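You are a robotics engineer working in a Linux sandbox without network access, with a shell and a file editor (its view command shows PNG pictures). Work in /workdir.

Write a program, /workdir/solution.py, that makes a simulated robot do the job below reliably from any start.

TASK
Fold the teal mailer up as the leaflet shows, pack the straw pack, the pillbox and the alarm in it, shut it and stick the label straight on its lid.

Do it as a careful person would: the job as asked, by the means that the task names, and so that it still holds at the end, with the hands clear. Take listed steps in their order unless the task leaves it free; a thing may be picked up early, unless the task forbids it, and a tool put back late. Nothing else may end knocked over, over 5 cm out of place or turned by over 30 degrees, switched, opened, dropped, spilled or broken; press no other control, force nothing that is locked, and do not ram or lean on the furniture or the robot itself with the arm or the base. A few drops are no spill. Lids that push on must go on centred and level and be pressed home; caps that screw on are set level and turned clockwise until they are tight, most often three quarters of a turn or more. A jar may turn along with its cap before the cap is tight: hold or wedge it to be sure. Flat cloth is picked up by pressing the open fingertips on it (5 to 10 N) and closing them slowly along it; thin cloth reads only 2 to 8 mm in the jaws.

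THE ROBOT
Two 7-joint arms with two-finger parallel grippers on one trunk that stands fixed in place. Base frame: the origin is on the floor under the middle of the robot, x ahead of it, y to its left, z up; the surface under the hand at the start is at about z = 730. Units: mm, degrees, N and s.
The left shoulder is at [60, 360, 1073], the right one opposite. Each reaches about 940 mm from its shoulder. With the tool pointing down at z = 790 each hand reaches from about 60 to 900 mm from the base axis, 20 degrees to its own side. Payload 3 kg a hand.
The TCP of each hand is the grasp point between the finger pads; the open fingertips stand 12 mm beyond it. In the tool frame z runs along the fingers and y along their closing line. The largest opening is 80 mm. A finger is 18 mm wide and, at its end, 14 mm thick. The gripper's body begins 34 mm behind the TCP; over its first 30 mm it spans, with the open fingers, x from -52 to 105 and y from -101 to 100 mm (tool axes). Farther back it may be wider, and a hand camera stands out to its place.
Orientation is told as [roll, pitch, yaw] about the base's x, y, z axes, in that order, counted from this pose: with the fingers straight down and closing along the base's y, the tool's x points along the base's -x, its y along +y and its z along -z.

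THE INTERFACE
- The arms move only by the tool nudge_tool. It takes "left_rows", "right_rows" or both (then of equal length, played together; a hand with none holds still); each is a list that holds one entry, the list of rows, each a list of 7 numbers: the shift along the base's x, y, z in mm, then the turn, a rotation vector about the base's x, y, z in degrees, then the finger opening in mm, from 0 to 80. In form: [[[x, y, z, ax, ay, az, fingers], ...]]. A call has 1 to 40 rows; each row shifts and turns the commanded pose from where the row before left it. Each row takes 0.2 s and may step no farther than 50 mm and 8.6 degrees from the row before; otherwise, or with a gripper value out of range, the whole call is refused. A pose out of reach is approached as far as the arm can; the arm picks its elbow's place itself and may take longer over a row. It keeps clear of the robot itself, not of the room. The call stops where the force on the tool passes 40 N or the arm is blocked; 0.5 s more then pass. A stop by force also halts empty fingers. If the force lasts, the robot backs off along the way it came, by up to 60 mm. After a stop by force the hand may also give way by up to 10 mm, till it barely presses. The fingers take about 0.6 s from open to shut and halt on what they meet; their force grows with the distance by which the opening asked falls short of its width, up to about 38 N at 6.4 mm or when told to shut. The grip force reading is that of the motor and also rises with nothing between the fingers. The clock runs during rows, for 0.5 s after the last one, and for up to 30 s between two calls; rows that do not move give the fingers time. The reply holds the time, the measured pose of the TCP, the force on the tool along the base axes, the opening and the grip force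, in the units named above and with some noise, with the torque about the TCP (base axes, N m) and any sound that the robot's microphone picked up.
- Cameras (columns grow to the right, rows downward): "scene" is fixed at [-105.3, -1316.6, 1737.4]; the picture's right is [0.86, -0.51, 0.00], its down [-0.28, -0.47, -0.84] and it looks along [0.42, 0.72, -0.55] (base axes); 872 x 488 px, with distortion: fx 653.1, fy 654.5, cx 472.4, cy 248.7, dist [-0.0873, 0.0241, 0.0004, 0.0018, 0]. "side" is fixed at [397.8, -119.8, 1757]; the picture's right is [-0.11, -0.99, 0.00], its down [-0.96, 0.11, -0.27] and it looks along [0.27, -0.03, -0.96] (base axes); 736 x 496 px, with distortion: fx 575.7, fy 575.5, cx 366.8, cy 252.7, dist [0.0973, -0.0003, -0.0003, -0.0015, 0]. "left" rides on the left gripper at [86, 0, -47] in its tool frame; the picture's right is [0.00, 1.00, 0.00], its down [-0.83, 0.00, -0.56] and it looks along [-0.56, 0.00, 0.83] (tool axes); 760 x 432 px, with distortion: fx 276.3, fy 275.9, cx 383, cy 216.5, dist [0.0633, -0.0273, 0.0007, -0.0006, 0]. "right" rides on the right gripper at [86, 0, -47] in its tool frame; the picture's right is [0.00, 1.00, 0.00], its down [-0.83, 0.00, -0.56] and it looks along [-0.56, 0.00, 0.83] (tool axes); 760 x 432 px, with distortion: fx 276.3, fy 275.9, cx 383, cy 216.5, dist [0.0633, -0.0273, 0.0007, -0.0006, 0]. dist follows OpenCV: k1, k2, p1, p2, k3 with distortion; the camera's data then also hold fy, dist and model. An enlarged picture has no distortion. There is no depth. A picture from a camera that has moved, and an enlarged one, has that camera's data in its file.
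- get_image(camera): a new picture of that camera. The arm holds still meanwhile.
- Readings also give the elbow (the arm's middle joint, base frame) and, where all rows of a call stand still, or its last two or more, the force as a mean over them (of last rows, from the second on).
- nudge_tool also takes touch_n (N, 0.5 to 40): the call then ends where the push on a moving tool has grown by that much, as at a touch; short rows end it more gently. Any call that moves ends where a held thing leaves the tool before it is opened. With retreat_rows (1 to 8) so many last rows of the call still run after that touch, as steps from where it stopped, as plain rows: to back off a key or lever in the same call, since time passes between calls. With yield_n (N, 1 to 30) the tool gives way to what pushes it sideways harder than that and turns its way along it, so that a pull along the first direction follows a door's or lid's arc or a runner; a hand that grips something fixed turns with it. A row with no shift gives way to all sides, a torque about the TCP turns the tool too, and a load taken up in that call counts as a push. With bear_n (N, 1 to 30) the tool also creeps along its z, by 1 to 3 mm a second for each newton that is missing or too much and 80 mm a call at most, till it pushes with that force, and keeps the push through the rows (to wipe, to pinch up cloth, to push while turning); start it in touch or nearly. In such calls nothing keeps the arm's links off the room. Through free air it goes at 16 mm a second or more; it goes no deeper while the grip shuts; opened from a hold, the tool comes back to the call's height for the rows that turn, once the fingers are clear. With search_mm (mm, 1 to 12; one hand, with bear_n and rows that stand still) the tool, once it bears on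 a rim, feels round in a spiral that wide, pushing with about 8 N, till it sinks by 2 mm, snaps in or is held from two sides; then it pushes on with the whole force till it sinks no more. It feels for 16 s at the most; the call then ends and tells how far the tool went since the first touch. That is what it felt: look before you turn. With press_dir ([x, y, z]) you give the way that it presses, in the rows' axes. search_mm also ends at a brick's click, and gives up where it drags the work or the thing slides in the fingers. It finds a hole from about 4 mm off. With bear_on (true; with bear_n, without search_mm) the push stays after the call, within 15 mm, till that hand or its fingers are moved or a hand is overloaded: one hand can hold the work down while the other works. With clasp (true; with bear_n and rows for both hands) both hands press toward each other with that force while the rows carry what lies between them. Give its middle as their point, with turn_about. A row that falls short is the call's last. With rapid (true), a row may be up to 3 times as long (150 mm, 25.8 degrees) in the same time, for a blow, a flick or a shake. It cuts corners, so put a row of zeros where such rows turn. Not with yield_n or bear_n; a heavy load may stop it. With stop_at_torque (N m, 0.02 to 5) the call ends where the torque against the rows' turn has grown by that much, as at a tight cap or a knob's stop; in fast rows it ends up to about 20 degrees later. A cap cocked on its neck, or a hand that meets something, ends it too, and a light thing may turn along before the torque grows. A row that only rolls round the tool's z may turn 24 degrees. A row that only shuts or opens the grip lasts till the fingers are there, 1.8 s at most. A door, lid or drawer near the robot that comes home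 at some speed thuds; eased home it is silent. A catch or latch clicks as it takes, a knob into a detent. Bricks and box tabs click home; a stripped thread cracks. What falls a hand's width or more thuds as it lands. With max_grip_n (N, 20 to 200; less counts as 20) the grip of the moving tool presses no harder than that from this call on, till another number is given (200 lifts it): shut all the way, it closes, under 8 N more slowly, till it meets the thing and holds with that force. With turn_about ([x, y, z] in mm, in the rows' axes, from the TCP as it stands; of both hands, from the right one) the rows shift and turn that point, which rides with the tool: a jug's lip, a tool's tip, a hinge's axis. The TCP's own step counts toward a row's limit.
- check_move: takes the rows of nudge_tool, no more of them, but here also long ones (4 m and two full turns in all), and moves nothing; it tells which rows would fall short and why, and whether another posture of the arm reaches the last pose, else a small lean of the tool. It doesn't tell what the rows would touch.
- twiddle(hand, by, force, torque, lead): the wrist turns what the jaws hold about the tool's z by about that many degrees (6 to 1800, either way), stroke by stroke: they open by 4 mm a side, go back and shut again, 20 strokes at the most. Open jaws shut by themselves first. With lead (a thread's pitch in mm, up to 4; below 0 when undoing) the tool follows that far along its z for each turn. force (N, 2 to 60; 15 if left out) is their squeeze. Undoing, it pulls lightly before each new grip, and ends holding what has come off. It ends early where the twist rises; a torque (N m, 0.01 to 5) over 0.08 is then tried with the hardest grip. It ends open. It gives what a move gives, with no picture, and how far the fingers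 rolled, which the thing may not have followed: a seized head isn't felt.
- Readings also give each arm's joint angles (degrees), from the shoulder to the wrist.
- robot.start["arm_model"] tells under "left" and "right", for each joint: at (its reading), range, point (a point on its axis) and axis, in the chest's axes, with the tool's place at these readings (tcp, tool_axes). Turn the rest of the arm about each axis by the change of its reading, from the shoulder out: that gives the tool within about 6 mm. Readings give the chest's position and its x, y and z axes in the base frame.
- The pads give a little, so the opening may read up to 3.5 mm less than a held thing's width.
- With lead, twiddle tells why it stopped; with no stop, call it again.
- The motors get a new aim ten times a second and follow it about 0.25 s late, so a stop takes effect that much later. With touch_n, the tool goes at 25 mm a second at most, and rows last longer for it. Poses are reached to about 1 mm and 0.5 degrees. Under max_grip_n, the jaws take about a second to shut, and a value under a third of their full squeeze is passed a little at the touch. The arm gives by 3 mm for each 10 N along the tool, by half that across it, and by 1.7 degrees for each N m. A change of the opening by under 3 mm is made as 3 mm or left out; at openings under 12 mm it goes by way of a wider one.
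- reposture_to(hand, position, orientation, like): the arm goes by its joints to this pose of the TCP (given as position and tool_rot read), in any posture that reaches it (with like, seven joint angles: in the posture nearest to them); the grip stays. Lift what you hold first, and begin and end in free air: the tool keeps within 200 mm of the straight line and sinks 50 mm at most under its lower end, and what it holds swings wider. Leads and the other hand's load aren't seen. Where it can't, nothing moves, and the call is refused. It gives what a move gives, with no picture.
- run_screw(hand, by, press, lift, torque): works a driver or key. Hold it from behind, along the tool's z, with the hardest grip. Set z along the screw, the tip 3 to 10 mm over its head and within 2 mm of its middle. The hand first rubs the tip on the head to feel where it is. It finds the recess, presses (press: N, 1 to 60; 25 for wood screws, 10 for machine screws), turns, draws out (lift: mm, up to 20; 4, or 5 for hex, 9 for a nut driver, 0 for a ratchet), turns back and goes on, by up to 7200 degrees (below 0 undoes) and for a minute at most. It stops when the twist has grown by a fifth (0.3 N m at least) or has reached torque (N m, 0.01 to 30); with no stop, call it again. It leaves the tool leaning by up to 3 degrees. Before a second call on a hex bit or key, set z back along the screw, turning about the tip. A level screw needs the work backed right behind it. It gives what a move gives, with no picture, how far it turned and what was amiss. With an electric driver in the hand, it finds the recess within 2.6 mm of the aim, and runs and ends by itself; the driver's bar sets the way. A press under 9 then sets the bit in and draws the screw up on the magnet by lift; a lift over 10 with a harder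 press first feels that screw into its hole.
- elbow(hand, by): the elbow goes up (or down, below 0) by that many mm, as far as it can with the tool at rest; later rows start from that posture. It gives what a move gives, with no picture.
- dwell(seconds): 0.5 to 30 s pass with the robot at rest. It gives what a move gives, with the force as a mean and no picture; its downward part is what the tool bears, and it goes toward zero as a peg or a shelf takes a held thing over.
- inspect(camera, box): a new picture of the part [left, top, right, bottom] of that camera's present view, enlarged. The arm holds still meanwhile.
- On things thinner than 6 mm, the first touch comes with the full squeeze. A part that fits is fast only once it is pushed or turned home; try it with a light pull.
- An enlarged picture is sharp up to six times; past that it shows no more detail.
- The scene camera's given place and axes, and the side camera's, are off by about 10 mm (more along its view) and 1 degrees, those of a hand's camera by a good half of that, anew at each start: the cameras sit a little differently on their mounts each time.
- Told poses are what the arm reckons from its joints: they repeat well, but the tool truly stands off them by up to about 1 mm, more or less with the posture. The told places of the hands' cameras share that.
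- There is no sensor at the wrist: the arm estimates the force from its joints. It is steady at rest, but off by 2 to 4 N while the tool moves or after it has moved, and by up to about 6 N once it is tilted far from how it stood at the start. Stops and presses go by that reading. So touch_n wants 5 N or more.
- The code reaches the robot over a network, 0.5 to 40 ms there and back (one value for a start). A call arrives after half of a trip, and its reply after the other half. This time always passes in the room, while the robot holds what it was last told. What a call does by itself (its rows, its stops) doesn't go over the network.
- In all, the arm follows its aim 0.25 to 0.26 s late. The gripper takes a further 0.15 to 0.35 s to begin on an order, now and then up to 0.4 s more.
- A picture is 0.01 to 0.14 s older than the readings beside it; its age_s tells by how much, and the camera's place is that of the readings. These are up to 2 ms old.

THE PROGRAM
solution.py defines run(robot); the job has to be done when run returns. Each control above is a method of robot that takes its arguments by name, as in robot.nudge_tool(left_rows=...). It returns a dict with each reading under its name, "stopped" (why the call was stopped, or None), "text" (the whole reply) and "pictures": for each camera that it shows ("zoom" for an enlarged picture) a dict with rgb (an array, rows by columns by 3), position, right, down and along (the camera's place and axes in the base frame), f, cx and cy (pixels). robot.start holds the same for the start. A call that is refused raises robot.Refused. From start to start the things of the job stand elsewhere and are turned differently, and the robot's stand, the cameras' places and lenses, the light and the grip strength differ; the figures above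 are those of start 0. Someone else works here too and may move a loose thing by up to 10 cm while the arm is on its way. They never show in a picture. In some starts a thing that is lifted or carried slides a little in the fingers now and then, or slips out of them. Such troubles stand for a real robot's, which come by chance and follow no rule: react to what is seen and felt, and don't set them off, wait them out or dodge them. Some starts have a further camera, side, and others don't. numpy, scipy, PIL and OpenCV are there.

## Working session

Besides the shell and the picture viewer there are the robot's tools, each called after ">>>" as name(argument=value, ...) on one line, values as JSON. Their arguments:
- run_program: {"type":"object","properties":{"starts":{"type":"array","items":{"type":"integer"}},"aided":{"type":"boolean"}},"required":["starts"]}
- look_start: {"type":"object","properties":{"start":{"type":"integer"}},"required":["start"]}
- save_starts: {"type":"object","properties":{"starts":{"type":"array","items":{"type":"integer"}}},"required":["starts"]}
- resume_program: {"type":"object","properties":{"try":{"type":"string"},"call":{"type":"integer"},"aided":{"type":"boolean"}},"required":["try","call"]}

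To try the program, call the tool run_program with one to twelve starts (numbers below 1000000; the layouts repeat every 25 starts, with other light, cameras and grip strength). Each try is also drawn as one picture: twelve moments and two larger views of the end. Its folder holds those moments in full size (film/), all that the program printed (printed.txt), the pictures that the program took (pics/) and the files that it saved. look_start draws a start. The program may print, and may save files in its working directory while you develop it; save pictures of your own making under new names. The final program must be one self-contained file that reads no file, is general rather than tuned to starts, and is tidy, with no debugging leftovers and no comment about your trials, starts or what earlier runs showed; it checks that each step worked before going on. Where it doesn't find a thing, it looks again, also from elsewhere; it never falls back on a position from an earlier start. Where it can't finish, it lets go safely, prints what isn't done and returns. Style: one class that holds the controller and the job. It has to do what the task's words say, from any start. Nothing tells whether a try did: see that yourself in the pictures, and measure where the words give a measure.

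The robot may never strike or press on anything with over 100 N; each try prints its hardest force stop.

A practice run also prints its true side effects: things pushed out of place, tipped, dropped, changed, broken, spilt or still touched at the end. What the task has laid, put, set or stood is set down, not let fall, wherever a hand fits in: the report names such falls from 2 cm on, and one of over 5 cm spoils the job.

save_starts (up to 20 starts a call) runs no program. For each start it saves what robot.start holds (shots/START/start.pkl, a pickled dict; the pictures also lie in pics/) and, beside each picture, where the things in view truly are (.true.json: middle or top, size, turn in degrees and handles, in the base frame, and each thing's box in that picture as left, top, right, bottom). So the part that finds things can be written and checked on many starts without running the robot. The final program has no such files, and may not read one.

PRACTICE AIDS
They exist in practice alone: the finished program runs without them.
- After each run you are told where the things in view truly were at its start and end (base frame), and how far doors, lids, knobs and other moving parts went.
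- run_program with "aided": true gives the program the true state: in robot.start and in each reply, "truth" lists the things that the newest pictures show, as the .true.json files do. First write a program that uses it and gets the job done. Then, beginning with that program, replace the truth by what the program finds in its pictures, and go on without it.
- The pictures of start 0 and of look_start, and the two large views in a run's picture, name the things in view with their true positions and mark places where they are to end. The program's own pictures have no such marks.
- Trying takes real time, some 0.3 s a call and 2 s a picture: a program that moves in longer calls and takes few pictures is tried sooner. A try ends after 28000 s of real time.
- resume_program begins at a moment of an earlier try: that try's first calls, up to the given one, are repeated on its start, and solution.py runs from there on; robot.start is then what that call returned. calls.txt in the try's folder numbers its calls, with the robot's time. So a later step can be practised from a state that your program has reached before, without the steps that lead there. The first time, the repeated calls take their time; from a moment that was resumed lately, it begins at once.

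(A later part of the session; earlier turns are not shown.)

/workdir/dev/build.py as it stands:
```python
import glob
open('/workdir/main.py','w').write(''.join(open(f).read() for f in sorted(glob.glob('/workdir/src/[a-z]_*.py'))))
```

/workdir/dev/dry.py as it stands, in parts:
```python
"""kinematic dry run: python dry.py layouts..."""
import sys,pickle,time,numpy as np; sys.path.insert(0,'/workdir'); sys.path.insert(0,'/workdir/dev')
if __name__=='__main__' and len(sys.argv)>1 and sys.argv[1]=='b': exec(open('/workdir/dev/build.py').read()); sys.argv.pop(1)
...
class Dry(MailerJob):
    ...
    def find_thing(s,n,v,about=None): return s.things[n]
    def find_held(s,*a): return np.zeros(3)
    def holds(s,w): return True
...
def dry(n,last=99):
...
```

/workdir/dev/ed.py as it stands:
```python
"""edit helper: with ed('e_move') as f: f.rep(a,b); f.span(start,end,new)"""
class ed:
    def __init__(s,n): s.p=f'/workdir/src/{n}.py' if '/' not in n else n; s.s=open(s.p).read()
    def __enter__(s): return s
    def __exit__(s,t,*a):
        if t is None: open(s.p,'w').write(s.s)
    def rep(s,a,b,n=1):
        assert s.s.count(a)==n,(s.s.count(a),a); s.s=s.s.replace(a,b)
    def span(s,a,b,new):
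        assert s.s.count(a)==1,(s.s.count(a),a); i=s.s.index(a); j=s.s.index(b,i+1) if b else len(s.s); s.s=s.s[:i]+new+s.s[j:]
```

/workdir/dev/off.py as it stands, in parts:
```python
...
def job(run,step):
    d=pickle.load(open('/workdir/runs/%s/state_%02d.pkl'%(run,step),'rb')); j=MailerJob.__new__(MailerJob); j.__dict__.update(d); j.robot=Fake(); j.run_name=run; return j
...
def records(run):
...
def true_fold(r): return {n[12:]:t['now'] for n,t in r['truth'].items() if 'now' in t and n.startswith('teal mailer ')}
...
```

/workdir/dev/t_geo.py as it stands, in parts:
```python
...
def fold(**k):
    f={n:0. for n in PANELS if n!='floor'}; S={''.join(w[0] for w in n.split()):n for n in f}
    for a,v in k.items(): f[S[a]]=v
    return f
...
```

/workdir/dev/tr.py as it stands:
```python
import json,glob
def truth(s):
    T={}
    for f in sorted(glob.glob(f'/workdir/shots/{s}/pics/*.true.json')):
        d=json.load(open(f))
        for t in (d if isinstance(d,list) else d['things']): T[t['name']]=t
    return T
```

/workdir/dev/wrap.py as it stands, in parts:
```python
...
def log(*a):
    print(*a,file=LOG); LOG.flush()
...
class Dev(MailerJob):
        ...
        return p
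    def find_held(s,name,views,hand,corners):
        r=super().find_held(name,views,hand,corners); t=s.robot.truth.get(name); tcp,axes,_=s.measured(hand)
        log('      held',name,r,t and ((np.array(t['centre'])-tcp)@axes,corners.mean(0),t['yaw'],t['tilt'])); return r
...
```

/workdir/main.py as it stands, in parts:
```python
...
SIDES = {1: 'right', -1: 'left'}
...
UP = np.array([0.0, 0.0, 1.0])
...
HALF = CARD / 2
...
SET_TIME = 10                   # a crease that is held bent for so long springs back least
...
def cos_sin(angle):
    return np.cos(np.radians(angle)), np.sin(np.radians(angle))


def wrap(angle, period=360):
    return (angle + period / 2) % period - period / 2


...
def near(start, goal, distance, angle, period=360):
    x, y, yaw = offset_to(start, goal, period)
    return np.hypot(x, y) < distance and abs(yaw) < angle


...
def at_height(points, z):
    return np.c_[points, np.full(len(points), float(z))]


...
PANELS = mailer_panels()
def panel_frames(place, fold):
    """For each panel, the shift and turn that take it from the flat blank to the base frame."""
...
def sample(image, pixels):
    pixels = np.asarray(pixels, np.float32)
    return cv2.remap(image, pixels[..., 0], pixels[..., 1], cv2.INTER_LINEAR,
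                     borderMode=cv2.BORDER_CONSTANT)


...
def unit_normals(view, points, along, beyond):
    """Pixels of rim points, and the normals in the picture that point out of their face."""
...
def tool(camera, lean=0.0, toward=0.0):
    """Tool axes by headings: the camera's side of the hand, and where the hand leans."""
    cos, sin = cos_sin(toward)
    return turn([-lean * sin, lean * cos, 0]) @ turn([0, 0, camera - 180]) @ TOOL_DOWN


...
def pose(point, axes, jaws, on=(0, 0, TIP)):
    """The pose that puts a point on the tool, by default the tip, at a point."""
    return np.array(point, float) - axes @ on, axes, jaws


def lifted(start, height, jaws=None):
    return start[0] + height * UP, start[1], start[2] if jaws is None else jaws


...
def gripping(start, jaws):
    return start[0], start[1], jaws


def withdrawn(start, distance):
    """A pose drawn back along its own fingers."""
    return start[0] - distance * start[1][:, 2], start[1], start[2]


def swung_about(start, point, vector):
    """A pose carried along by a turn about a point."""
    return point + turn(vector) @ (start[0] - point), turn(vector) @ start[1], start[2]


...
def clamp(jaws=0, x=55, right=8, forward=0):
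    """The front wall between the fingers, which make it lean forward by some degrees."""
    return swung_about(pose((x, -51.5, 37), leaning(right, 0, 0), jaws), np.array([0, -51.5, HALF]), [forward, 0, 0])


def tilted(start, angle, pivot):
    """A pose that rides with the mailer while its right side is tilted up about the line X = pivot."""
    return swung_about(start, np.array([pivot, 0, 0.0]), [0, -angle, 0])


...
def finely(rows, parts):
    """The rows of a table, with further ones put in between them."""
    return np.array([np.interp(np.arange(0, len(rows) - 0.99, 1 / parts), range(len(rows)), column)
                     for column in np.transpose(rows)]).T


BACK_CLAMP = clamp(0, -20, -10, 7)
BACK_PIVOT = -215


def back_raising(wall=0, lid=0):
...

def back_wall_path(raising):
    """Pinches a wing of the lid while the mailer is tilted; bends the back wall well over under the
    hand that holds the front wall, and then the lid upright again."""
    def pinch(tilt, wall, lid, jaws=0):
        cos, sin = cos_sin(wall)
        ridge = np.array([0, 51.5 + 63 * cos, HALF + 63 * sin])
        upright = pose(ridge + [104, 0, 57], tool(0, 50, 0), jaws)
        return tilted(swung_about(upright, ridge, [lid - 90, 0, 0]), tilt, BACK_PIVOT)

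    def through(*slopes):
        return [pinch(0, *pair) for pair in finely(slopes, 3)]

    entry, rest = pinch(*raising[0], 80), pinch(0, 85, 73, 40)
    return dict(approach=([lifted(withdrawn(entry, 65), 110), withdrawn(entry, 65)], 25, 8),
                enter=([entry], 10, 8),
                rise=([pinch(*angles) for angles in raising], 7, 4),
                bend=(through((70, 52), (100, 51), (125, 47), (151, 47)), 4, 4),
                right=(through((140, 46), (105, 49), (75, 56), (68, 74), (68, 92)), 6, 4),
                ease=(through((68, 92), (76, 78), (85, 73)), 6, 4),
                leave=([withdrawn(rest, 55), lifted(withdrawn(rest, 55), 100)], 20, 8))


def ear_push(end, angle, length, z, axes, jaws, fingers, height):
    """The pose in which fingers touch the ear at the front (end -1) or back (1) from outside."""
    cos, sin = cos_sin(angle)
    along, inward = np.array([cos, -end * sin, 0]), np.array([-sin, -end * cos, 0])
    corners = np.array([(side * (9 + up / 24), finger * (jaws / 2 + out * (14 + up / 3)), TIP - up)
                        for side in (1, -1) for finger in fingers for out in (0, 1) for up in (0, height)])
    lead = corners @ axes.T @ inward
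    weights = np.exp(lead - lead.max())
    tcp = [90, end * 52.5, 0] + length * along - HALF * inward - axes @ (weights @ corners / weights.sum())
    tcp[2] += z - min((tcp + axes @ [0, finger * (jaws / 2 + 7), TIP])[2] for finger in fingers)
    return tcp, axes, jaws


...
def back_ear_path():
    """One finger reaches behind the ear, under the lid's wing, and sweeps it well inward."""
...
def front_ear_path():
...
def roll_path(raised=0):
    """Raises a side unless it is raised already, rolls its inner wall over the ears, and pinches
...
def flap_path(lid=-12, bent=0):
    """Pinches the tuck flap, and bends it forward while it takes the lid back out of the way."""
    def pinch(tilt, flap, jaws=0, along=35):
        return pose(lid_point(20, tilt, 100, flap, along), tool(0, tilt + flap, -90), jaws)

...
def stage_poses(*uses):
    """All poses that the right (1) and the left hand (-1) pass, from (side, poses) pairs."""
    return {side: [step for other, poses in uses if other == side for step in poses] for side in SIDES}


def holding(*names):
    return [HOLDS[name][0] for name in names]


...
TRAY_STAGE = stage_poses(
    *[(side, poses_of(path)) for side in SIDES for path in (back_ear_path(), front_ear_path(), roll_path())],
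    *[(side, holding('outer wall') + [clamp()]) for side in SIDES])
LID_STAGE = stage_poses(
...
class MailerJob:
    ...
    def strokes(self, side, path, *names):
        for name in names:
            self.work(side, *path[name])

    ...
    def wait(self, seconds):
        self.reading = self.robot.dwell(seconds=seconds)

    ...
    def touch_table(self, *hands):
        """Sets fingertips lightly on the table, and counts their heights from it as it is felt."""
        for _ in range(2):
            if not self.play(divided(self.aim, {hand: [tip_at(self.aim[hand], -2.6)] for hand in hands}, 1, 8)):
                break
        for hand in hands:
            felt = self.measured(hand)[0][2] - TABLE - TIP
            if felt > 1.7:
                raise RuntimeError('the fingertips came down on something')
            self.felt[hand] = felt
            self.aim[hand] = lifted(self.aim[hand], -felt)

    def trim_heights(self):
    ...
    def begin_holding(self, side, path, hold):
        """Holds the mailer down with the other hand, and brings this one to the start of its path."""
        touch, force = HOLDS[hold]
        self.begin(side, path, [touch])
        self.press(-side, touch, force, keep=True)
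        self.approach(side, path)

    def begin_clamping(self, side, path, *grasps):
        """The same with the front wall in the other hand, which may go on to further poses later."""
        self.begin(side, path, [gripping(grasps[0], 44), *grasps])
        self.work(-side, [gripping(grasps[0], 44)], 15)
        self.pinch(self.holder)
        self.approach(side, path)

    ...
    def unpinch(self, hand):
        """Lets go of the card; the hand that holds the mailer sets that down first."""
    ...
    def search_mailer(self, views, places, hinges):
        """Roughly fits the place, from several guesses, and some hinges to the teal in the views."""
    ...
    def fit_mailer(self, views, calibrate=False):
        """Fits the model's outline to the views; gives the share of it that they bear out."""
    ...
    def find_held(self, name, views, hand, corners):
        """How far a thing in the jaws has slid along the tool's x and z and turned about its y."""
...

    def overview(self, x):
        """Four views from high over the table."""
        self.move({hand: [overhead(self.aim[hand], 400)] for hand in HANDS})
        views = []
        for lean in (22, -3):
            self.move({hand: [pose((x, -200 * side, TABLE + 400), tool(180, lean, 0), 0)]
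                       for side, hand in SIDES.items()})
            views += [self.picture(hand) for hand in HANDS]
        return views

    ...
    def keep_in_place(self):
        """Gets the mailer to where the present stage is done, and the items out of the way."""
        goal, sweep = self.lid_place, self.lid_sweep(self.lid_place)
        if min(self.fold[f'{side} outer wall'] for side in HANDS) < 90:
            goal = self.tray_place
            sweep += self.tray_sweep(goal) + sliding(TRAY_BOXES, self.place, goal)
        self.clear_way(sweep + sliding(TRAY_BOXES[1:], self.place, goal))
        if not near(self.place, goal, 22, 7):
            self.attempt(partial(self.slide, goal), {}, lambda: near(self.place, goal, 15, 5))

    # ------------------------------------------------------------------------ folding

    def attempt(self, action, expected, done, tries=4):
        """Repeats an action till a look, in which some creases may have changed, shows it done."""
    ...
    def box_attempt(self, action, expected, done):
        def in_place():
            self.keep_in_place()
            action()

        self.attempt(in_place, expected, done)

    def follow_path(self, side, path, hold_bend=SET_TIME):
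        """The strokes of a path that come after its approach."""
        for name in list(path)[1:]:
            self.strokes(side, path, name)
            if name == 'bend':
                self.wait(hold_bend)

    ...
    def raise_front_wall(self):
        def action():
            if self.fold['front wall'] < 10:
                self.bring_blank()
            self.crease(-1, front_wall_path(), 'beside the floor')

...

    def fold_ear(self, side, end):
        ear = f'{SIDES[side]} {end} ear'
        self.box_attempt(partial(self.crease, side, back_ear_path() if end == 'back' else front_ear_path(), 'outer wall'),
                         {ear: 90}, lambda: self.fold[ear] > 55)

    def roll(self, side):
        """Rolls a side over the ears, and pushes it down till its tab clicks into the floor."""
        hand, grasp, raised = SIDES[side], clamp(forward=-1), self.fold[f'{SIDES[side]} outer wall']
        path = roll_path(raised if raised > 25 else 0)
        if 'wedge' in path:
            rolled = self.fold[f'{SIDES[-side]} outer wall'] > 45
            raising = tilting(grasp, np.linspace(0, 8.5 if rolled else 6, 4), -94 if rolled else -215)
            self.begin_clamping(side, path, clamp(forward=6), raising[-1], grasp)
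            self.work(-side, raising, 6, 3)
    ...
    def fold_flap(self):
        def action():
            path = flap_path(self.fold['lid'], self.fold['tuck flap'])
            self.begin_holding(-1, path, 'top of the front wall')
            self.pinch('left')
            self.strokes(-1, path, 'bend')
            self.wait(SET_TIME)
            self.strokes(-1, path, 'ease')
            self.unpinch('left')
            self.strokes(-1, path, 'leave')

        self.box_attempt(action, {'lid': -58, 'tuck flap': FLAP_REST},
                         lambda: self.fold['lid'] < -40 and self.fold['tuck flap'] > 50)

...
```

View /tmp/a.png

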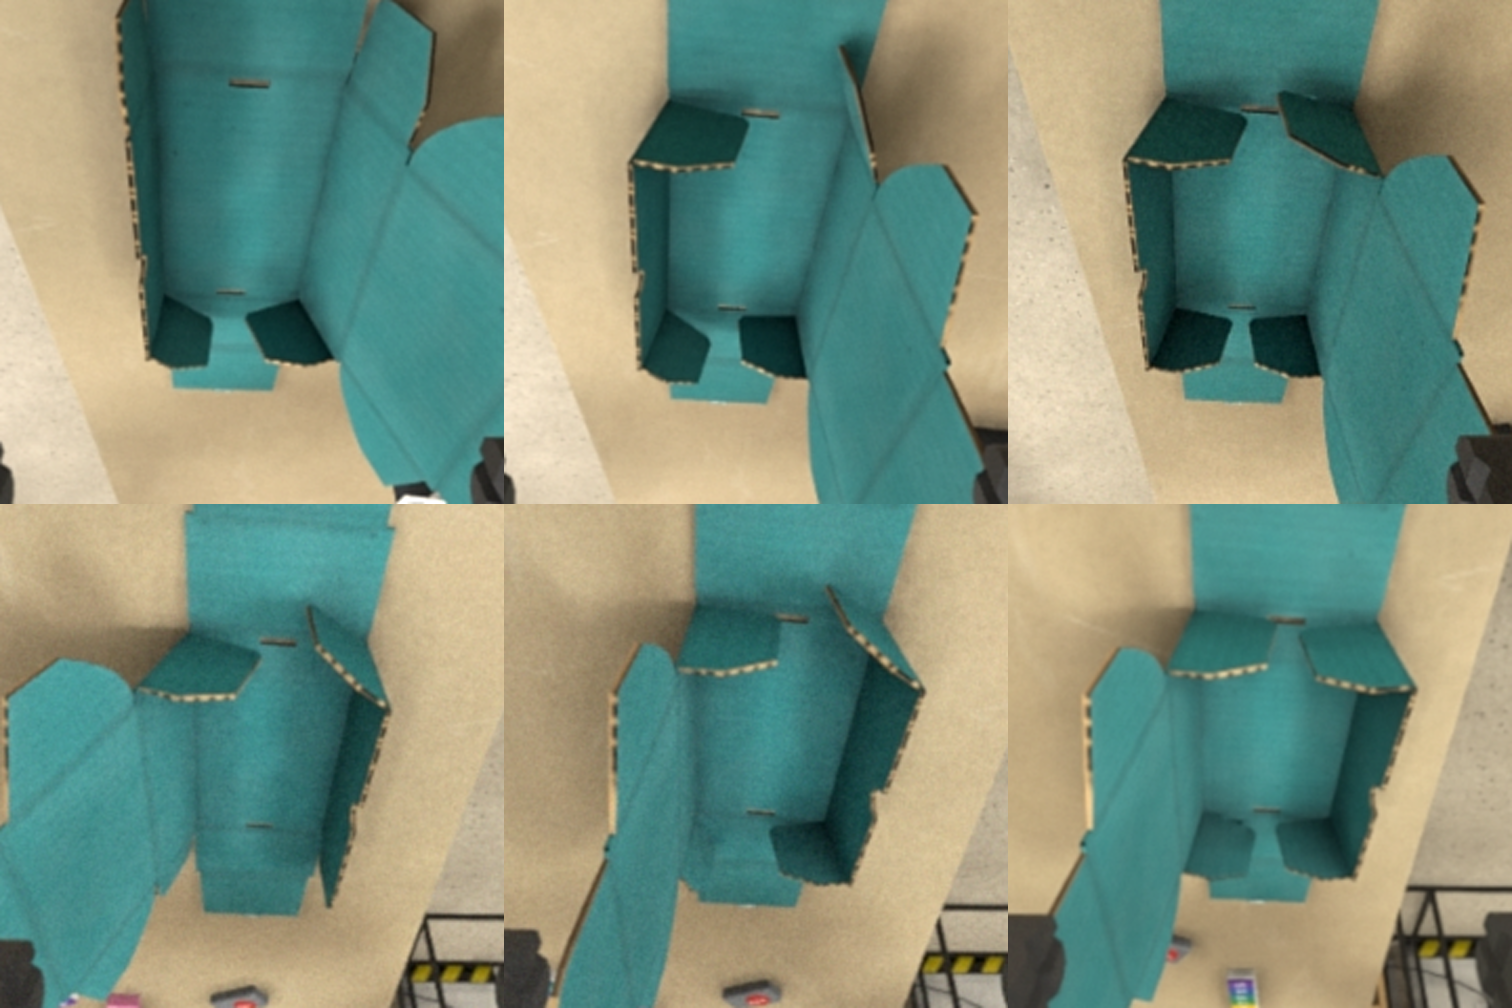

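```bash
cd /workdir/dev; cat > /tmp/e.py <<'EOF'
import sys; sys.path.insert(0,'/workdir/dev')
from ed import ed
with ed('c_paths') as f:
    f.span("def back_wall_path(raising):","def ear_push",'''def wing_pinch(wall, lid, jaws=0):
    """Fingers that come from the side onto a wing, for given slopes of the back wall and the lid."""
    cos, sin = cos_sin(wall)
    ridge = np.array([0, 51.5 + 63 * cos, HALF + 63 * sin])
    return swung_about(pose(ridge + [104, 0, 57], tool(0, 50, 0), jaws), ridge, [lid - 90, 0, 0])


def back_wall_path(raising):
    """Pinches a wing of the lid while the mailer is tilted; bends the back wall well over under the
    hand that holds the front wall, and then the lid upright again."""
    def through(*slopes):
        return [wing_pinch(*pair) for pair in finely(slopes, 3)]

    rise = [tilted(wing_pinch(wall, lid), tilt, BACK_PIVOT) for tilt, wall, lid in raising]
    entry, rest = gripping(rise[0], 80), wing_pinch(85, 73, 40)
    return dict(approach=([lifted(withdrawn(entry, 65), 110), withdrawn(entry, 65)], 25, 8),
                enter=([entry], 10, 8),
                rise=(rise, 7, 4),
                bend=(through((70, 52), (100, 51), (125, 47), (151, 47)), 4, 4),
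                right=(through((140, 46), (105, 49), (75, 56), (68, 74), (68, 92)), 6, 4),
                ease=(through((68, 92), (76, 78), (85, 73)), 6, 4),
                leave=([withdrawn(rest, 55), lifted(withdrawn(rest, 55), 100)], 20, 8))


def righting_path(wall=68, lid=65):
    """Sets the back wall upright again after it has given way."""
    entry, rest = wing_pinch(wall, lid, 70), wing_pinch(87, 81, 40)
    return dict(approach=([lifted(withdrawn(entry, 65), 60), withdrawn(entry, 65), entry], 15, 8),
                bend=([wing_pinch(91, 85)], 4, 4),
                ease=([gripping(rest, 0)], 4, 4),
                leave=([withdrawn(rest, 55), lifted(withdrawn(rest, 55), 100)], 20, 8))


''')
    f.rep("BACK_PIVOT = -215\n","BACK_PIVOT = -215\nEAR_CLAMP = clamp(0, 66, 12, 6)\n")
    f.rep("for path in (back_ear_path(), front_ear_path(), roll_path())],","\n      for path in (back_ear_path(), righting_path(), front_ear_path(), roll_path())],")
    f.rep("for side in SIDES \n","for side in SIDES\n")
    f.rep("holding('outer wall') + [clamp()])","holding('outer wall') + [clamp(), EAR_CLAMP])")
with ed('e_move') as f:
    f.rep("            self.felt[hand] = felt\n            self.aim[hand] = lifted(self.aim[hand], -felt)\n",
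          "            self.felt[hand] = felt if felt > -1.3 else 0.3          # nothing is felt beyond the table's edge\n            self.aim[hand] = lifted(self.aim[hand], -self.felt[hand])\n")
with ed('f_see') as f:
    f.rep("    def overview(self, x):",'''    def find_ear(self, ear):
        """The angle of an ear, by its brown top edge in the newest view from its side."""
        view = next(view for view in self.views if ear.startswith(view['hand']))
        brown = cv2.GaussianBlur(np.clip(view['rgb'][..., 0] / (view['rgb'][..., 1] + 5), 0, 0.9), (0, 0), 0.7)
        panel = PANELS[ear]
        top = panel['normals'][:, 1] * np.sign(panel['rim'][:, 1]) > 0.5
        points, beyond = at_height(panel['rim'][top], HALF), at_height(panel['normals'][top], 0)

        def score(angle):
            shift, axes = panel_frames(self.place, {**self.fold, ear: angle})[ear]
            pixels, normals = unit_normals(view, points @ axes.T + shift, np.cross(UP, beyond) @ axes.T, beyond @ axes.T)
            across = sample(brown, pixels[:, None] + np.arange(-6, 7)[:, None] * normals[:, None])
            ridges = across[:, 4:-4] - np.maximum(across[:, :-8], across[:, 8:])
            return np.maximum(ridges, 0).mean(0).max()

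        angle = max(range(20, 141, 4), key=score)
        self.bent.discard(ear)
        self.fold[ear] = angle if score(angle) > 0.06 else 0.0
        return self.fold[ear]

    def overview(self, x):''')
with ed('h_job') as f:
    f.rep("""        if not near(self.place, goal, 22, 7):
            self.attempt(partial(self.slide, goal), {}, lambda: near(self.place, goal, 15, 5))
""","""        if not near(self.place, goal, 22, 7):
            self.attempt(partial(self.slide, goal), {}, lambda: near(self.place, goal, 15, 5))
        if self.fold['back wall'] < 76:
            self.attempt(self.right_back_wall, {'back wall': 84, 'lid': -5}, lambda: self.fold['back wall'] > 76)
""")
    f.span("    def fold_ear(self, side, end):","    def roll(self, side):",'''    def bend_pinched(self, side, path, hold, seconds):
        self.begin_holding(side, path, hold)
        self.pinch(SIDES[side])
        self.strokes(side, path, 'bend')
        self.wait(seconds)
        self.strokes(side, path, 'ease')
        self.unpinch(SIDES[side])
        self.strokes(side, path, 'leave')

    def right_back_wall(self):
        side = 1 if self.fold['right outer wall'] > 10 else -1
        wall = self.fold['back wall']
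        self.bend_pinched(side, righting_path(wall, wall + self.fold['lid']), 'outer wall', 2)

    def fold_ear(self, side, end):
        def action():
            if end == 'back':
                self.begin_holding(side, path, 'outer wall')
            else:
                self.begin_clamping(side, path, EAR_CLAMP)
            self.follow_path(side, path)

        ear, path = f'{SIDES[side]} {end} ear', back_ear_path() if end == 'back' else front_ear_path()
        self.box_attempt(action, {ear: 90}, lambda: self.find_ear(ear) > 68)

''')
    f.span("        def action():\n            path = flap_path(","        self.box_attempt(action, {'lid': -58","""        def action():
            self.bend_pinched(-1, flap_path(self.fold['lid'], self.fold['tuck flap']), 'top of the front wall', SET_TIME)

""")
with ed('/workdir/dev/dry.py') as f:
    f.rep("    def find_held(s,*a)","    def find_ear(s,ear):\n        if 'back' in ear: s.fold['back wall']=68\n        return 90\n    def find_held(s,*a)")
with ed('/workdir/dev/wrap.py') as f:
    f.rep("    def find_held(s,name,","    def find_ear(s,ear):\n        r=super().find_ear(ear); log('      ear',ear,r,s.true_fold(False).get(ear)); return r\n    def find_held(s,name,")
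EOF
python /tmp/e.py && python build.py && cat > t_x.py <<'EOF'
from off import *
import re
src=open('/workdir/main.py').read()
for run in ('069_start1','069_start7','069_start8'):
    j=job(run,4); R=records(run)
    for a,b,c in zip(R,R[1:],R[2:]):
        if 'look' in a['by'] and a['hand']=='left' and a['fold']['back wall']>50 and a['fold']['right outer wall']<10:
            T=true_fold(b); j.views=[view(j,a),view(j,b)]; j.bent={'front wall','back wall','lid'}; j.search_mailer(j.views,[j.place],['front wall','back wall','lid']); j.fit_mailer(j.views); out=[]
            for ear in [f'{s} {e} ear' for s in('right','left') for e in('back','front')]:
                out.append('%4.0f/%-4.0f'%(j.find_ear(ear),T.get(ear,-99)))
            print(run,a['call'],*out)
EOF
python t_x.py
```

```text
069_start1 79    0/-10     0/-6      0/-10     0/-6  
069_start1 92    0/-10     0/-6      0/-10     0/-6  
069_start1 113   92/90      0/-6      0/-10     0/-6  
069_start1 130   88/90     56/56      0/-10     0/-5  
069_start1 150   92/90     56/56      0/23      0/-5  
069_start1 169   88/90     56/56      0/23     88/91  
069_start1 228   88/90     52/53      0/23     92/90  
069_start1 280   88/90     52/52      0/23     88/90  
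069_start1 335   88/90     48/50      0/23     88/90  
069_start1 346   88/90     48/50      0/23     88/90  
069_start7 119    0/-10     0/-0      0/-10     0/-1  
069_start7 130    0/-10     0/-0      0/-10     0/-1  
069_start7 150   88/89      0/-0      0/-10     0/-1  
069_start7 167   88/89     92/92      0/-10     0/-1  
069_start7 189   88/89     92/91      0/21      0/-1  
069_start7 206   88/89     92/91      0/21     92/93  
069_start8 78    0/-11     0/-5      0/-11     0/-5  
069_start8 90    0/-10     0/-5      0/-10     0/-5  
069_start8 109   92/89      0/-5      0/-10     0/-5  
069_start8 127   88/89     92/92      0/-10     0/-5  
069_start8 145   88/89     92/92     72/73      0/-5  
069_start8 166   88/89     92/92     72/73      0/-5  
069_start8 185   88/89     92/92     72/73     92/92  
```

```bash
cd /workdir/dev; export OMP_NUM_THREADS=1 OPENBLAS_NUM_THREADS=1; python dry.py 1:10 7:10 > /tmp/o1 2>&1 & python dry.py 8:10 16:10 > /tmp/o2 2>&1; wait; cat /tmp/o1 /tmp/o2 | cut -c1-220; sed -n 1,60p t_geo.py | cut -c1-200
```

```text
1 edge 382 wall [452   0 -90] tray [540 -40 -90] lid [480   0 -90] t 607 real 37
   2 raise the front wall:  | push [452.   0. -90.]
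7 edge 334 wall [404 -40 -90] tray [540   0 -90] lid [480   0 -90] t 623 real 45
   1 make room:  | park alarm [444 350 270]; park straw [594 400 270]
   2 raise the front wall: reach r -24 | push [404. -40. -90.]
8 edge 432 wall [512 -20 -80] tray [547   0 -90] lid [507  60 -90] t 584 real 39
   2 raise the front wall:  | push [512. -20. -80.]
16 edge 284 wall [354 -20 -90] tray [540 160 -90] lid [500  60 -90] t 715 real 59
   1 make room:  | park straw [694 484 270]; park pillb [424 534  90]; park alarm [694 259  90]
   2 raise the front wall: reach l -42, fix r 11 | push [394.  40. -90.]; push [354. -20. -90.]
import sys,pickle,numpy as np; sys.path.insert(0,'/workdir'); sys.path.insert(0,'/workdir/dev')
from main import *; import main
np.set_printoptions(precision=0,suppress=True,linewidth=200)
START=pickle.load(open('/workdir/shots/0/start.pkl','rb')); ARMS={h:arm_model(START,h) for h in HANDS}
FINE={'body':((-14,-101,-112),(21,101,-34)),'box':((-52,-14,-90),(0,14,-45)),'cam':((74,-17,-91),(111,17,-50)),'rod':((21,-8,-104),(90,8,-60)),'wrist':((-44,-44,-290),(44,44,-105))}
def dense(name,step=4):
    o=PANELS[name]['outline']; g=np.mgrid[o[:,0].min():o[:,0].max():step,o[:,1].min():o[:,1].max():step].reshape(2,-1).T
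    return at_height(np.vstack([g[distance_outside(o,g)<0],rim_samples(o,3)[0]]),HALF)
DENSE={n:dense(n) for n in PANELS}
def fold(**k):
    f={n:0. for n in PANELS if n!='floor'}; S={''.join(w[0] for w in n.split()):n for n in f}
    for a,v in k.items(): f[S[a]]=v
    return f
def gaps(step,f,lim=12,skip=(),fingers=True):
    """step in the mailer's frame; returns parts nearer than lim"""
    F=panel_frames((0,0,0),f); tcp,ax,g=step; out=[]
    parts=dict(FINE)
    if fingers:
        for s in(1,-1):
            for i,(z0,z1,w) in enumerate(((-4,12.3,18),(-20,-4,23),(-34,-20,26))):
                y=sorted((s*g/2,s*(g/2+w))); parts['f%+d_%d'%(s,i)]=((-9.5,y[0],z0),(9.5,y[1],z1))
    for p,(lo,hi) in parts.items():
        lo,hi=np.array(lo,float),np.array(hi,float); z=(tcp+np.where(CUBE>0,hi,lo)@ax.T)[:,2].min()
        if z<lim and p[0]!='f': out.append('%s/table %.0f'%(p,z))
        for n in PANELS:
            if p[0]=='f' and n in skip: continue
            P=(DENSE[n]@F[n][1].T+F[n][0]-[0,0,TABLE]-tcp)@ax; d=np.abs(P-(lo+hi)/2)-(hi-lo)/2
            d=(np.linalg.norm(np.maximum(d,0),axis=1)+np.minimum(d.max(1),0)).min()-HALF
            if d<lim: out.append('%s/%s %.0f'%(p,''.join(w[0] for w in n.split()),d))
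    return out
def feasible(hand,path,n=300):
    arm=ARMS[hand]; Q=postures_for(arm,*path[0][:2],np.array(START[hand+'_joint angles']),n)
    if not len(Q): return 'none (over %.0f)'%overreach(arm,path)
    P=follow(arm,Q,path); room=joint_room(arm,P).min(0); B=arm_balls(arm,P); low=(B[...,:8,2]-TABLE-BALL_RADII[:8]).min((0,2))
    i=np.argmax(np.minimum(room,low/2)); return 'over %.0f room %.0f low %.0f q0 %s q1 %s'%(overreach(arm,path),room[i],low[i],P[0,i],P[-1,i])
def tilted(step,angle,pivot):
    R=turn([0,-angle,0]); o=np.array([pivot,0,0.]); return R@(step[0]-o)+o,R@step[1],step[2]
```

>>> run_program(starts=[1,7,12,16], aided=true)

```text
start 1: the program ran to its end; ended at 832 s after 374 calls; force stops 0; side effects: none; picture: runs/070_start1/film.png
truly, at the start (base frame, mm): teal mailer middle [587.0, 11.0, 731.0], turned -77.0 degrees; straw pack middle [718.0, 434.0, 738.0], turned -97.0 degrees; teal mailer inside top [591.0, 12.0, 733.0], turned -77.0 degrees; pillbox middle [807.0, 318.0, 738.0], turned 124.0 degrees; alarm middle [572.0, 371.0, 737.0], turned -153.0 degrees; label middle [725.0, -372.0, 805.0], turned -102.0 degrees; teal mailer left inner wall middle [544.0, 200.0, 731.0], turned to -0.0 degrees (shut 90.0, open 0.0); teal mailer left wall top middle [552.0, 167.0, 731.0], turned to -0.0 degrees (shut 90.0, open 0.0); teal mailer left outer wall middle [559.0, 133.0, 731.0], turned to -0.0 degrees (shut 90.0, open 0.0); teal mailer left front ear middle [483.0, 103.0, 731.0], turned to -0.0 degrees (shut 90.0, open 0.0); teal mailer front wall middle [506.0, -7.0, 731.0], turned to 0.0 degrees (shut 90.0, open 0.0); teal mailer right front ear middle [532.0, -116.0, 731.0], turned to -0.0 degrees (shut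 90.0, open 0.0); teal mailer left back ear middle [642.0, 139.0, 731.0], turned to 0.0 degrees (shut 90.0, open 0.0); teal mailer right outer wall middle [614.0, -111.0, 731.0], turned to -0.0 degrees (shut 90.0, open 0.0); teal mailer left lid wing middle [724.0, 150.0, 731.0], turned to 0.0 degrees (shut 90.0, open 0.0); teal mailer right wall top middle [622.0, -145.0, 731.0], turned to -0.0 degrees (shut 90.0, open 0.0)
truly, at the end (base frame, mm): teal mailer middle [545.0, -91.0, 731.0], turned -88.0 degrees; straw pack middle [718.0, 434.0, 738.0], turned -97.0 degrees; teal mailer inside top [549.0, -91.0, 733.0], turned -88.0 degrees; pillbox middle [807.0, 318.0, 738.0], turned 124.0 degrees; alarm middle [572.0, 371.0, 737.0], turned -153.0 degrees; label middle [725.0, -372.0, 805.0], turned -102.0 degrees; teal mailer left lid wing middle [596.0, 16.0, 844.0], turned to -0.1 degrees (shut 90.0, open 0.0); teal mailer right lid wing middle [605.0, -194.0, 844.0], turned to -1.0 degrees (shut 90.0, open 0.0); teal mailer tuck flap middle [605.0, -89.0, 922.0], turned to -0.0 degrees (shut 90.0, open 0.0); teal mailer left inner wall middle [541.0, 28.0, 803.0], turned to 62.5 degrees (shut 90.0, open 0.0); teal mailer right wall top middle [549.0, -181.0, 795.0], turned to 82.7 degrees (shut 90.0, open 0.0); teal mailer left wall top middle [540.0, 49.0, 778.0], turned to 29.9 degrees (shut 90.0, open 0.0); teal mailer lid middle [600.0, -89.0, 844.0], turned to -2.2 degrees (shut 90.0, open 0.0); teal mailer right outer wall middle [549.0, -184.0, 763.0], turned to 89.6 degrees (shut 90.0, open 0.0); teal mailer right inner wall middle [549.0, -177.0, 765.0], turned to 96.6 degrees (shut 90.0, open 0.0); teal mailer left outer wall middle [541.0, 25.0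, 753.0], turned to 43.6 degrees (shut 90.0, open 0.0)
truly, parts that move: teal mailer left inner wall turns from 90 (shut) to 0 (open) degrees: -0 at the start, -0 to 117.3 on the way, 62.5 at the end; teal mailer left wall top turns from 90 (shut) to 0 (open) degrees: -0 at the start, -1.1 to 98.1 on the way, 29.9 at the end; teal mailer left outer wall turns from 90 (shut) to 0 (open) degrees: -0 at the start, -0.1 to 90.4 on the way, 43.6 at the end; teal mailer left front ear turns from 90 (shut) to 0 (open) degrees: -0 at the start, -12.9 to 153.4 on the way, 87.7 at the end; teal mailer front wall turns from 90 (shut) to 0 (open) degrees: 0 at the start, 0 to 141.1 on the way, 90.7 at the end; teal mailer right front ear turns from 90 (shut) to 0 (open) degrees: -0 at the start, -12.9 to 156.1 on the way, 89.5 at the end; teal mailer left back ear turns from 90 (shut) to 0 (open) degrees: 0 at the start, -23.5 to 148.6 on the way, 87.8 at the end; teal mailer right outer wall turns from 90 (shut) to 0 (open) degrees: -0 at the start, -0.1 to 90.4 on the way, 89.6 at the end
Interrupted: the inner wall does not come down
Interrupted: the inner wall does not come down
Interrupted: the inner wall does not come down
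Gave up (no success in 4 tries). Not done: roll the left side over; fold the tuck flap; fold the right wing; fold the left wing; pack the straw pack; pack the pillbox; pack the alarm; raise the lid; shut the lid; stick the label on; smooth the label down.

start 7: the program ran to its end; ended at 273 s after 142 calls; force stops 1, the hardest at 40 N; side effects: none; picture: runs/070_start7/film.png
truly, at the start (base frame, mm): teal mailer middle [451.0, -75.0, 731.0], turned -94.0 degrees; straw pack middle [593.0, 173.0, 738.0], turned -101.0 degrees; teal mailer inside top [455.0, -75.0, 733.0], turned -94.0 degrees; pillbox middle [715.0, 296.0, 738.0], turned 106.0 degrees; alarm middle [525.0, 284.0, 737.0], turned -1.0 degrees; label middle [631.0, -442.0, 805.0], turned -120.0 degrees; teal mailer right back ear middle [525.0, -193.0, 731.0], turned to 0.0 degrees (shut 90.0, open 0.0); teal mailer right lid wing middle [608.0, -192.0, 731.0], turned to 0.0 degrees (shut 90.0, open 0.0); teal mailer right outer wall middle [442.0, -200.0, 731.0], turned to -0.0 degrees (shut 90.0, open 0.0); teal mailer right wall top middle [440.0, -235.0, 731.0], turned to -0.0 degrees (shut 90.0, open 0.0); teal mailer right inner wall middle [438.0, -268.0, 731.0], turned to -0.0 degrees (shut 90.0, open 0.0); teal mailer back wall middle [534.0, -81.0, 731.0], turned to -0.0 degrees (shut 90.0, open 0.0); teal mailer lid middle [615.0, -87.0, 731.0], turned to -0.0 degrees (shut 90.0, open 0.0); teal mailer tuck flap middle [693.0, -92.0, 731.0], turned to -0.0 degrees (shut 90.0, open 0.0); teal mailer left inner wall middle [465.0, 118.0, 731.0], turned to -0.0 degrees (shut 90.0, open 0.0); teal mailer right front ear middle [362.0, -182.0, 731.0], turned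 to -0.0 degrees (shut 90.0, open 0.0)
truly, at the end (base frame, mm): teal mailer middle [425.0, -70.0, 732.0], turned -96.0 degrees; straw pack middle [591.0, 436.0, 738.0], turned -180.0 degrees; teal mailer inside top [429.0, -70.0, 733.0], turned -96.0 degrees; pillbox middle [715.0, 296.0, 738.0], turned 106.0 degrees; alarm middle [442.0, 357.0, 737.0], turned -90.0 degrees; label middle [631.0, -442.0, 805.0], turned -120.0 degrees; teal mailer left front ear middle [362.0, 50.0, 750.0], turned to 0.1 degrees (shut 90.0, open 0.0); teal mailer left wall top middle [443.0, 89.0, 732.0], turned to -0.0 degrees (shut 90.0, open 0.0); teal mailer left inner wall middle [446.0, 123.0, 732.0], turned to -0.0 degrees (shut 90.0, open 0.0); teal mailer right wall top middle [406.0, -229.0, 732.0], turned to 0.7 degrees (shut 90.0, open 0.0); teal mailer right inner wall middle [403.0, -262.0, 732.0], turned to -0.0 degrees (shut 90.0, open 0.0); teal mailer right outer wall middle [410.0, -194.0, 732.0], turned to 0.0 degrees (shut 90.0, open 0.0); teal mailer left outer wall middle [439.0, 54.0, 732.0], turned to 0.0 degrees (shut 90.0, open 0.0); teal mailer right back ear middle [493.0, -191.0, 732.0], turned to 0.7 degrees (shut 90.0, open 0.0); teal mailer right front ear middle [337.0, -173.0, 750.0], turned to 0.0 degrees (shut 90.0, open 0.0); teal mailer left back ear middle [518.0, 33.0, 732.0], turned to 0.0 degrees (shut 90.0, open 0.0)
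truly, parts that move: teal mailer right back ear turns from 90 (shut) to 0 (open) degrees: 0 at the start, 0 to 0.7 on the way, 0.7 at the end; teal mailer right lid wing turns from 90 (shut) to 0 (open) degrees: 0 at the start, 0 to 0.6 on the way, 0.6 at the end; teal mailer right outer wall turns from 90 (shut) to 0 (open) degrees: -0 at the start, -0.1 to 0.5 on the way, 0 at the end; teal mailer right wall top turns from 90 (shut) to 0 (open) degrees: -0 at the start, -0 to 0.7 on the way, 0.7 at the end; teal mailer right inner wall turns from 90 (shut) to 0 (open) degrees: -0 at the start, -0 to -0 on the way, -0 at the end; teal mailer back wall turns from 90 (shut) to 0 (open) degrees: -0 at the start, -0 to 2.3 on the way, 0 at the end; teal mailer lid turns from 90 (shut) to 0 (open) degrees: -0 at the start, -0 to -0 on the way, -0 at the end; teal mailer tuck flap turns from 90 (shut) to 0 (open) degrees: -0 at the start, -0 to -0 on the way, -0 at the end
Interrupted: stopped in row 23 (right hand): the force on the tool passed its limit at 40 N (the readings are from after the stop); the commanded pose is now the measured one
Interrupted: left hand out of reach, approached as far as the arm can
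Interrupted: left hand out of reach, approached as far as the arm can
Interrupted: left hand out of reach, approached as far as the arm can
Gave up (no success in 4 tries). Not done: raise the front wall; raise the back wall; fold in the right back ear; fold in the right front ear; fold in the left back ear; fold in the left front ear; roll the right side over; roll the left side over; fold the tuck flap; fold the right wing; fold the left wing; pack the straw pack; pack the pillbox; pack the alarm; raise the lid; shut the lid; stick the label on; smooth the label down.

start 12: the program ran to its end; ended at 1038 s after 485 calls; force stops 0; side effects: none; picture: runs/070_start12/film.png
truly, at the start (base frame, mm): teal mailer middle [661.0, -107.0, 731.0], turned 47.0 degrees; straw pack middle [502.0, 226.0, 738.0], turned 155.0 degrees; teal mailer inside top [658.0, -104.0, 733.0], turned 47.0 degrees; pillbox middle [757.0, 207.0, 738.0], turned 23.0 degrees; alarm middle [618.0, 281.0, 737.0], turned 10.0 degrees; label middle [573.0, -445.0, 805.0], turned -95.0 degrees; teal mailer left wall top middle [552.0, -224.0, 731.0], turned to -0.0 degrees (shut 90.0, open 0.0); teal mailer left inner wall middle [529.0, -248.0, 731.0], turned to -0.0 degrees (shut 90.0, open 0.0); teal mailer left outer wall middle [575.0, -198.0, 731.0], turned to -0.0 degrees (shut 90.0, open 0.0); teal mailer left front ear middle [644.0, -245.0, 731.0], turned to -0.0 degrees (shut 90.0, open 0.0); teal mailer left back ear middle [524.0, -133.0, 731.0], turned to 0.0 degrees (shut 90.0, open 0.0); label feeder middle [616.0, -449.0, 767.0], turned -95.0 degrees; teal mailer front wall middle [721.0, -163.0, 731.0], turned to 0.0 degrees (shut 90.0, open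 0.0); teal mailer left lid wing middle [469.0, -71.0, 731.0], turned to 0.0 degrees (shut 90.0, open 0.0); teal mailer back wall middle [600.0, -50.0, 731.0], turned to -0.0 degrees (shut 90.0, open 0.0); teal mailer lid middle [541.0, 5.0, 731.0], turned to -0.0 degrees (shut 90.0, open 0.0)
truly, at the end (base frame, mm): teal mailer middle [524.0, 22.0, 731.0], turned -88.0 degrees; straw pack middle [430.0, 435.0, 738.0], turned 90.0 degrees; teal mailer inside top [528.0, 22.0, 733.0], turned -88.0 degrees; pillbox middle [757.0, 207.0, 738.0], turned 23.0 degrees; alarm middle [669.0, 313.0, 737.0], turned 90.0 degrees; label middle [573.0, -445.0, 805.0], turned -95.0 degrees; teal mailer left lid wing middle [575.0, 129.0, 844.0], turned to 0.5 degrees (shut 90.0, open 0.0); teal mailer right lid wing middle [582.0, -81.0, 844.0], turned to -1.0 degrees (shut 90.0, open 0.0); teal mailer tuck flap middle [582.0, 24.0, 922.0], turned to -0.0 degrees (shut 90.0, open 0.0); teal mailer left inner wall middle [520.0, 134.0, 803.0], turned to 88.2 degrees (shut 90.0, open 0.0); teal mailer left wall top middle [520.0, 157.0, 783.0], turned to 6.4 degrees (shut 90.0, open 0.0); teal mailer right wall top middle [527.0, -68.0, 795.0], turned to 84.3 degrees (shut 90.0, open 0.0); teal mailer lid middle [578.0, 24.0, 844.0], turned to -1.8 degrees (shut 90.0, open 0.0); teal mailer right outer wall middle [527.0, -72.0, 763.0], turned to 89.6 degrees (shut 90.0, open 0.0); teal mailer right inner wall middle [527.0, -64.0, 765.0], turned to 95.0 degrees (shut 90.0, open 0.0); teal mailer left outer wall middle [520.0, 135.0, 756.0], turned to 50.4 degrees (shut 90.0, open 0.0)
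truly, parts that move: teal mailer left wall top turns from 90 (shut) to 0 (open) degrees: -0 at the start, -39.9 to 97.9 on the way, 6.4 at the end; teal mailer left inner wall turns from 90 (shut) to 0 (open) degrees: -0 at the start, -0 to 151.6 on the way, 88.2 at the end; teal mailer left outer wall turns from 90 (shut) to 0 (open) degrees: -0 at the start, -0.5 to 90.4 on the way, 50.4 at the end; teal mailer left front ear turns from 90 (shut) to 0 (open) degrees: -0 at the start, -27.9 to 155 on the way, 87.7 at the end; teal mailer left back ear turns from 90 (shut) to 0 (open) degrees: 0 at the start, -24.9 to 150 on the way, 88.7 at the end; teal mailer front wall turns from 90 (shut) to 0 (open) degrees: 0 at the start, 0 to 146.6 on the way, 90.6 at the end; teal mailer left lid wing turns from 90 (shut) to 0 (open) degrees: 0 at the start, -1.5 to 1 on the way, 0.5 at the end; teal mailer back wall turns from 90 (shut) to 0 (open) degrees: -0 at the start, -0.1 to 146.8 on the way, 89.3 at the end
Interrupted: the inner wall does not come down
Interrupted: the inner wall does not come down
Interrupted: the inner wall does not come down
Gave up (no success in 4 tries). Not done: roll the left side over; fold the tuck flap; fold the right wing; fold the left wing; pack the straw pack; pack the pillbox; pack the alarm; raise the lid; shut the lid; stick the label on; smooth the label down.

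start 16: the program ran to its end; ended at 15 s after 21 calls; force stops 0; side effects: none; picture: runs/070_start16/film.png
truly, at the start (base frame, mm): teal mailer middle [387.0, 33.0, 731.0], turned -81.0 degrees; straw pack middle [494.0, 496.0, 738.0], turned -2.0 degrees; teal mailer inside top [391.0, 34.0, 733.0], turned -81.0 degrees; pillbox middle [432.0, 360.0, 738.0], turned 139.0 degrees; alarm middle [468.0, 258.0, 737.0], turned 141.0 degrees; label middle [467.0, -302.0, 805.0], turned -119.0 degrees; teal mailer left inner wall middle [356.0, 224.0, 731.0], turned to -0.0 degrees (shut 90.0, open 0.0); teal mailer left wall top middle [362.0, 191.0, 731.0], turned to -0.0 degrees (shut 90.0, open 0.0); teal mailer left outer wall middle [367.0, 157.0, 731.0], turned to -0.0 degrees (shut 90.0, open 0.0); teal mailer left back ear middle [450.0, 157.0, 731.0], turned to 0.0 degrees (shut 90.0, open 0.0); teal mailer left lid wing middle [533.0, 163.0, 731.0], turned to 0.0 degrees (shut 90.0, open 0.0); teal mailer right lid wing middle [566.0, -45.0, 731.0], turned to 0.0 degrees (shut 90.0, open 0.0); teal mailer left front ear middle [289.0, 131.0, 731.0], turned to -0.0 degrees (shut 90.0, open 0.0); teal mailer right back ear middle [485.0, -65.0, 731.0], turned to 0.0 degrees (shut 90.0, open 0.0); label feeder middle [505.0, -323.0, 767.0], turned -119.0 degrees; teal mailer right inner wall middle [417.0, -158.0, 731.0], turned to -0.0 degrees (shut 90.0, open 0.0)
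truly, at the end (base frame, mm): teal mailer middle [387.0, 33.0, 731.0], turned -81.0 degrees; straw pack middle [494.0, 496.0, 738.0], turned -2.0 degrees; teal mailer inside top [391.0, 34.0, 733.0], turned -81.0 degrees; pillbox middle [432.0, 360.0, 738.0], turned 139.0 degrees; alarm middle [468.0, 258.0, 737.0], turned 141.0 degrees; label middle [467.0, -302.0, 805.0], turned -119.0 degrees; teal mailer left wall top middle [362.0, 191.0, 731.0], turned to -0.0 degrees (shut 90.0, open 0.0); teal mailer left inner wall middle [356.0, 224.0, 731.0], turned to -0.0 degrees (shut 90.0, open 0.0); teal mailer left outer wall middle [367.0, 157.0, 731.0], turned to -0.0 degrees (shut 90.0, open 0.0); teal mailer right inner wall middle [417.0, -158.0, 731.0], turned to -0.0 degrees (shut 90.0, open 0.0); label feeder middle [505.0, -323.0, 767.0], turned -119.0 degrees; teal mailer right wall top middle [412.0, -125.0, 731.0], turned to -0.0 degrees (shut 90.0, open 0.0); teal mailer left back ear middle [450.0, 157.0, 731.0], turned to 0.0 degrees (shut 90.0, open 0.0); teal mailer right outer wall middle [406.0, -90.0, 731.0], turned to -0.0 degrees (shut 90.0, open 0.0); teal mailer left front ear middle [289.0, 131.0, 731.0], turned to -0.0 degrees (shut 90.0, open 0.0); teal mailer right front ear middle [324.0, -91.0, 731.0], turned to -0.0 degrees (shut 90.0, open 0.0)
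truly, parts that move: teal mailer left inner wall turns from 90 (shut) to 0 (open) degrees: -0 at the start, -0 to -0 on the way, -0 at the end; teal mailer left wall top turns from 90 (shut) to 0 (open) degrees: -0 at the start, -0 to -0 on the way, -0 at the end; teal mailer left outer wall turns from 90 (shut) to 0 (open) degrees: -0 at the start, -0 to -0 on the way, -0 at the end; teal mailer left back ear turns from 90 (shut) to 0 (open) degrees: 0 at the start, 0 to 0 on the way, 0 at the end; teal mailer left lid wing turns from 90 (shut) to 0 (open) degrees: 0 at the start, 0 to 0 on the way, 0 at the end; teal mailer right lid wing turns from 90 (shut) to 0 (open) degrees: 0 at the start, 0 to 0 on the way, 0 at the end; teal mailer left front ear turns from 90 (shut) to 0 (open) degrees: -0 at the start, -0 to -0 on the way, -0 at the end; teal mailer right back ear turns from 90 (shut) to 0 (open) degrees: 0 at the start, 0 to 0 on the way, 0 at the end
Gave up (not everything was found). Not done: find the things; make room; raise the front wall; raise the back wall; fold in the right back ear; fold in the right front ear; fold in the left back ear; fold in the left front ear; roll the right side over; roll the left side over; fold the tuck flap; fold the right wing; fold the left wing; pack the straw pack; pack the pillbox; pack the alarm; raise the lid; shut the lid; stick the label on; smooth the label down.
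```

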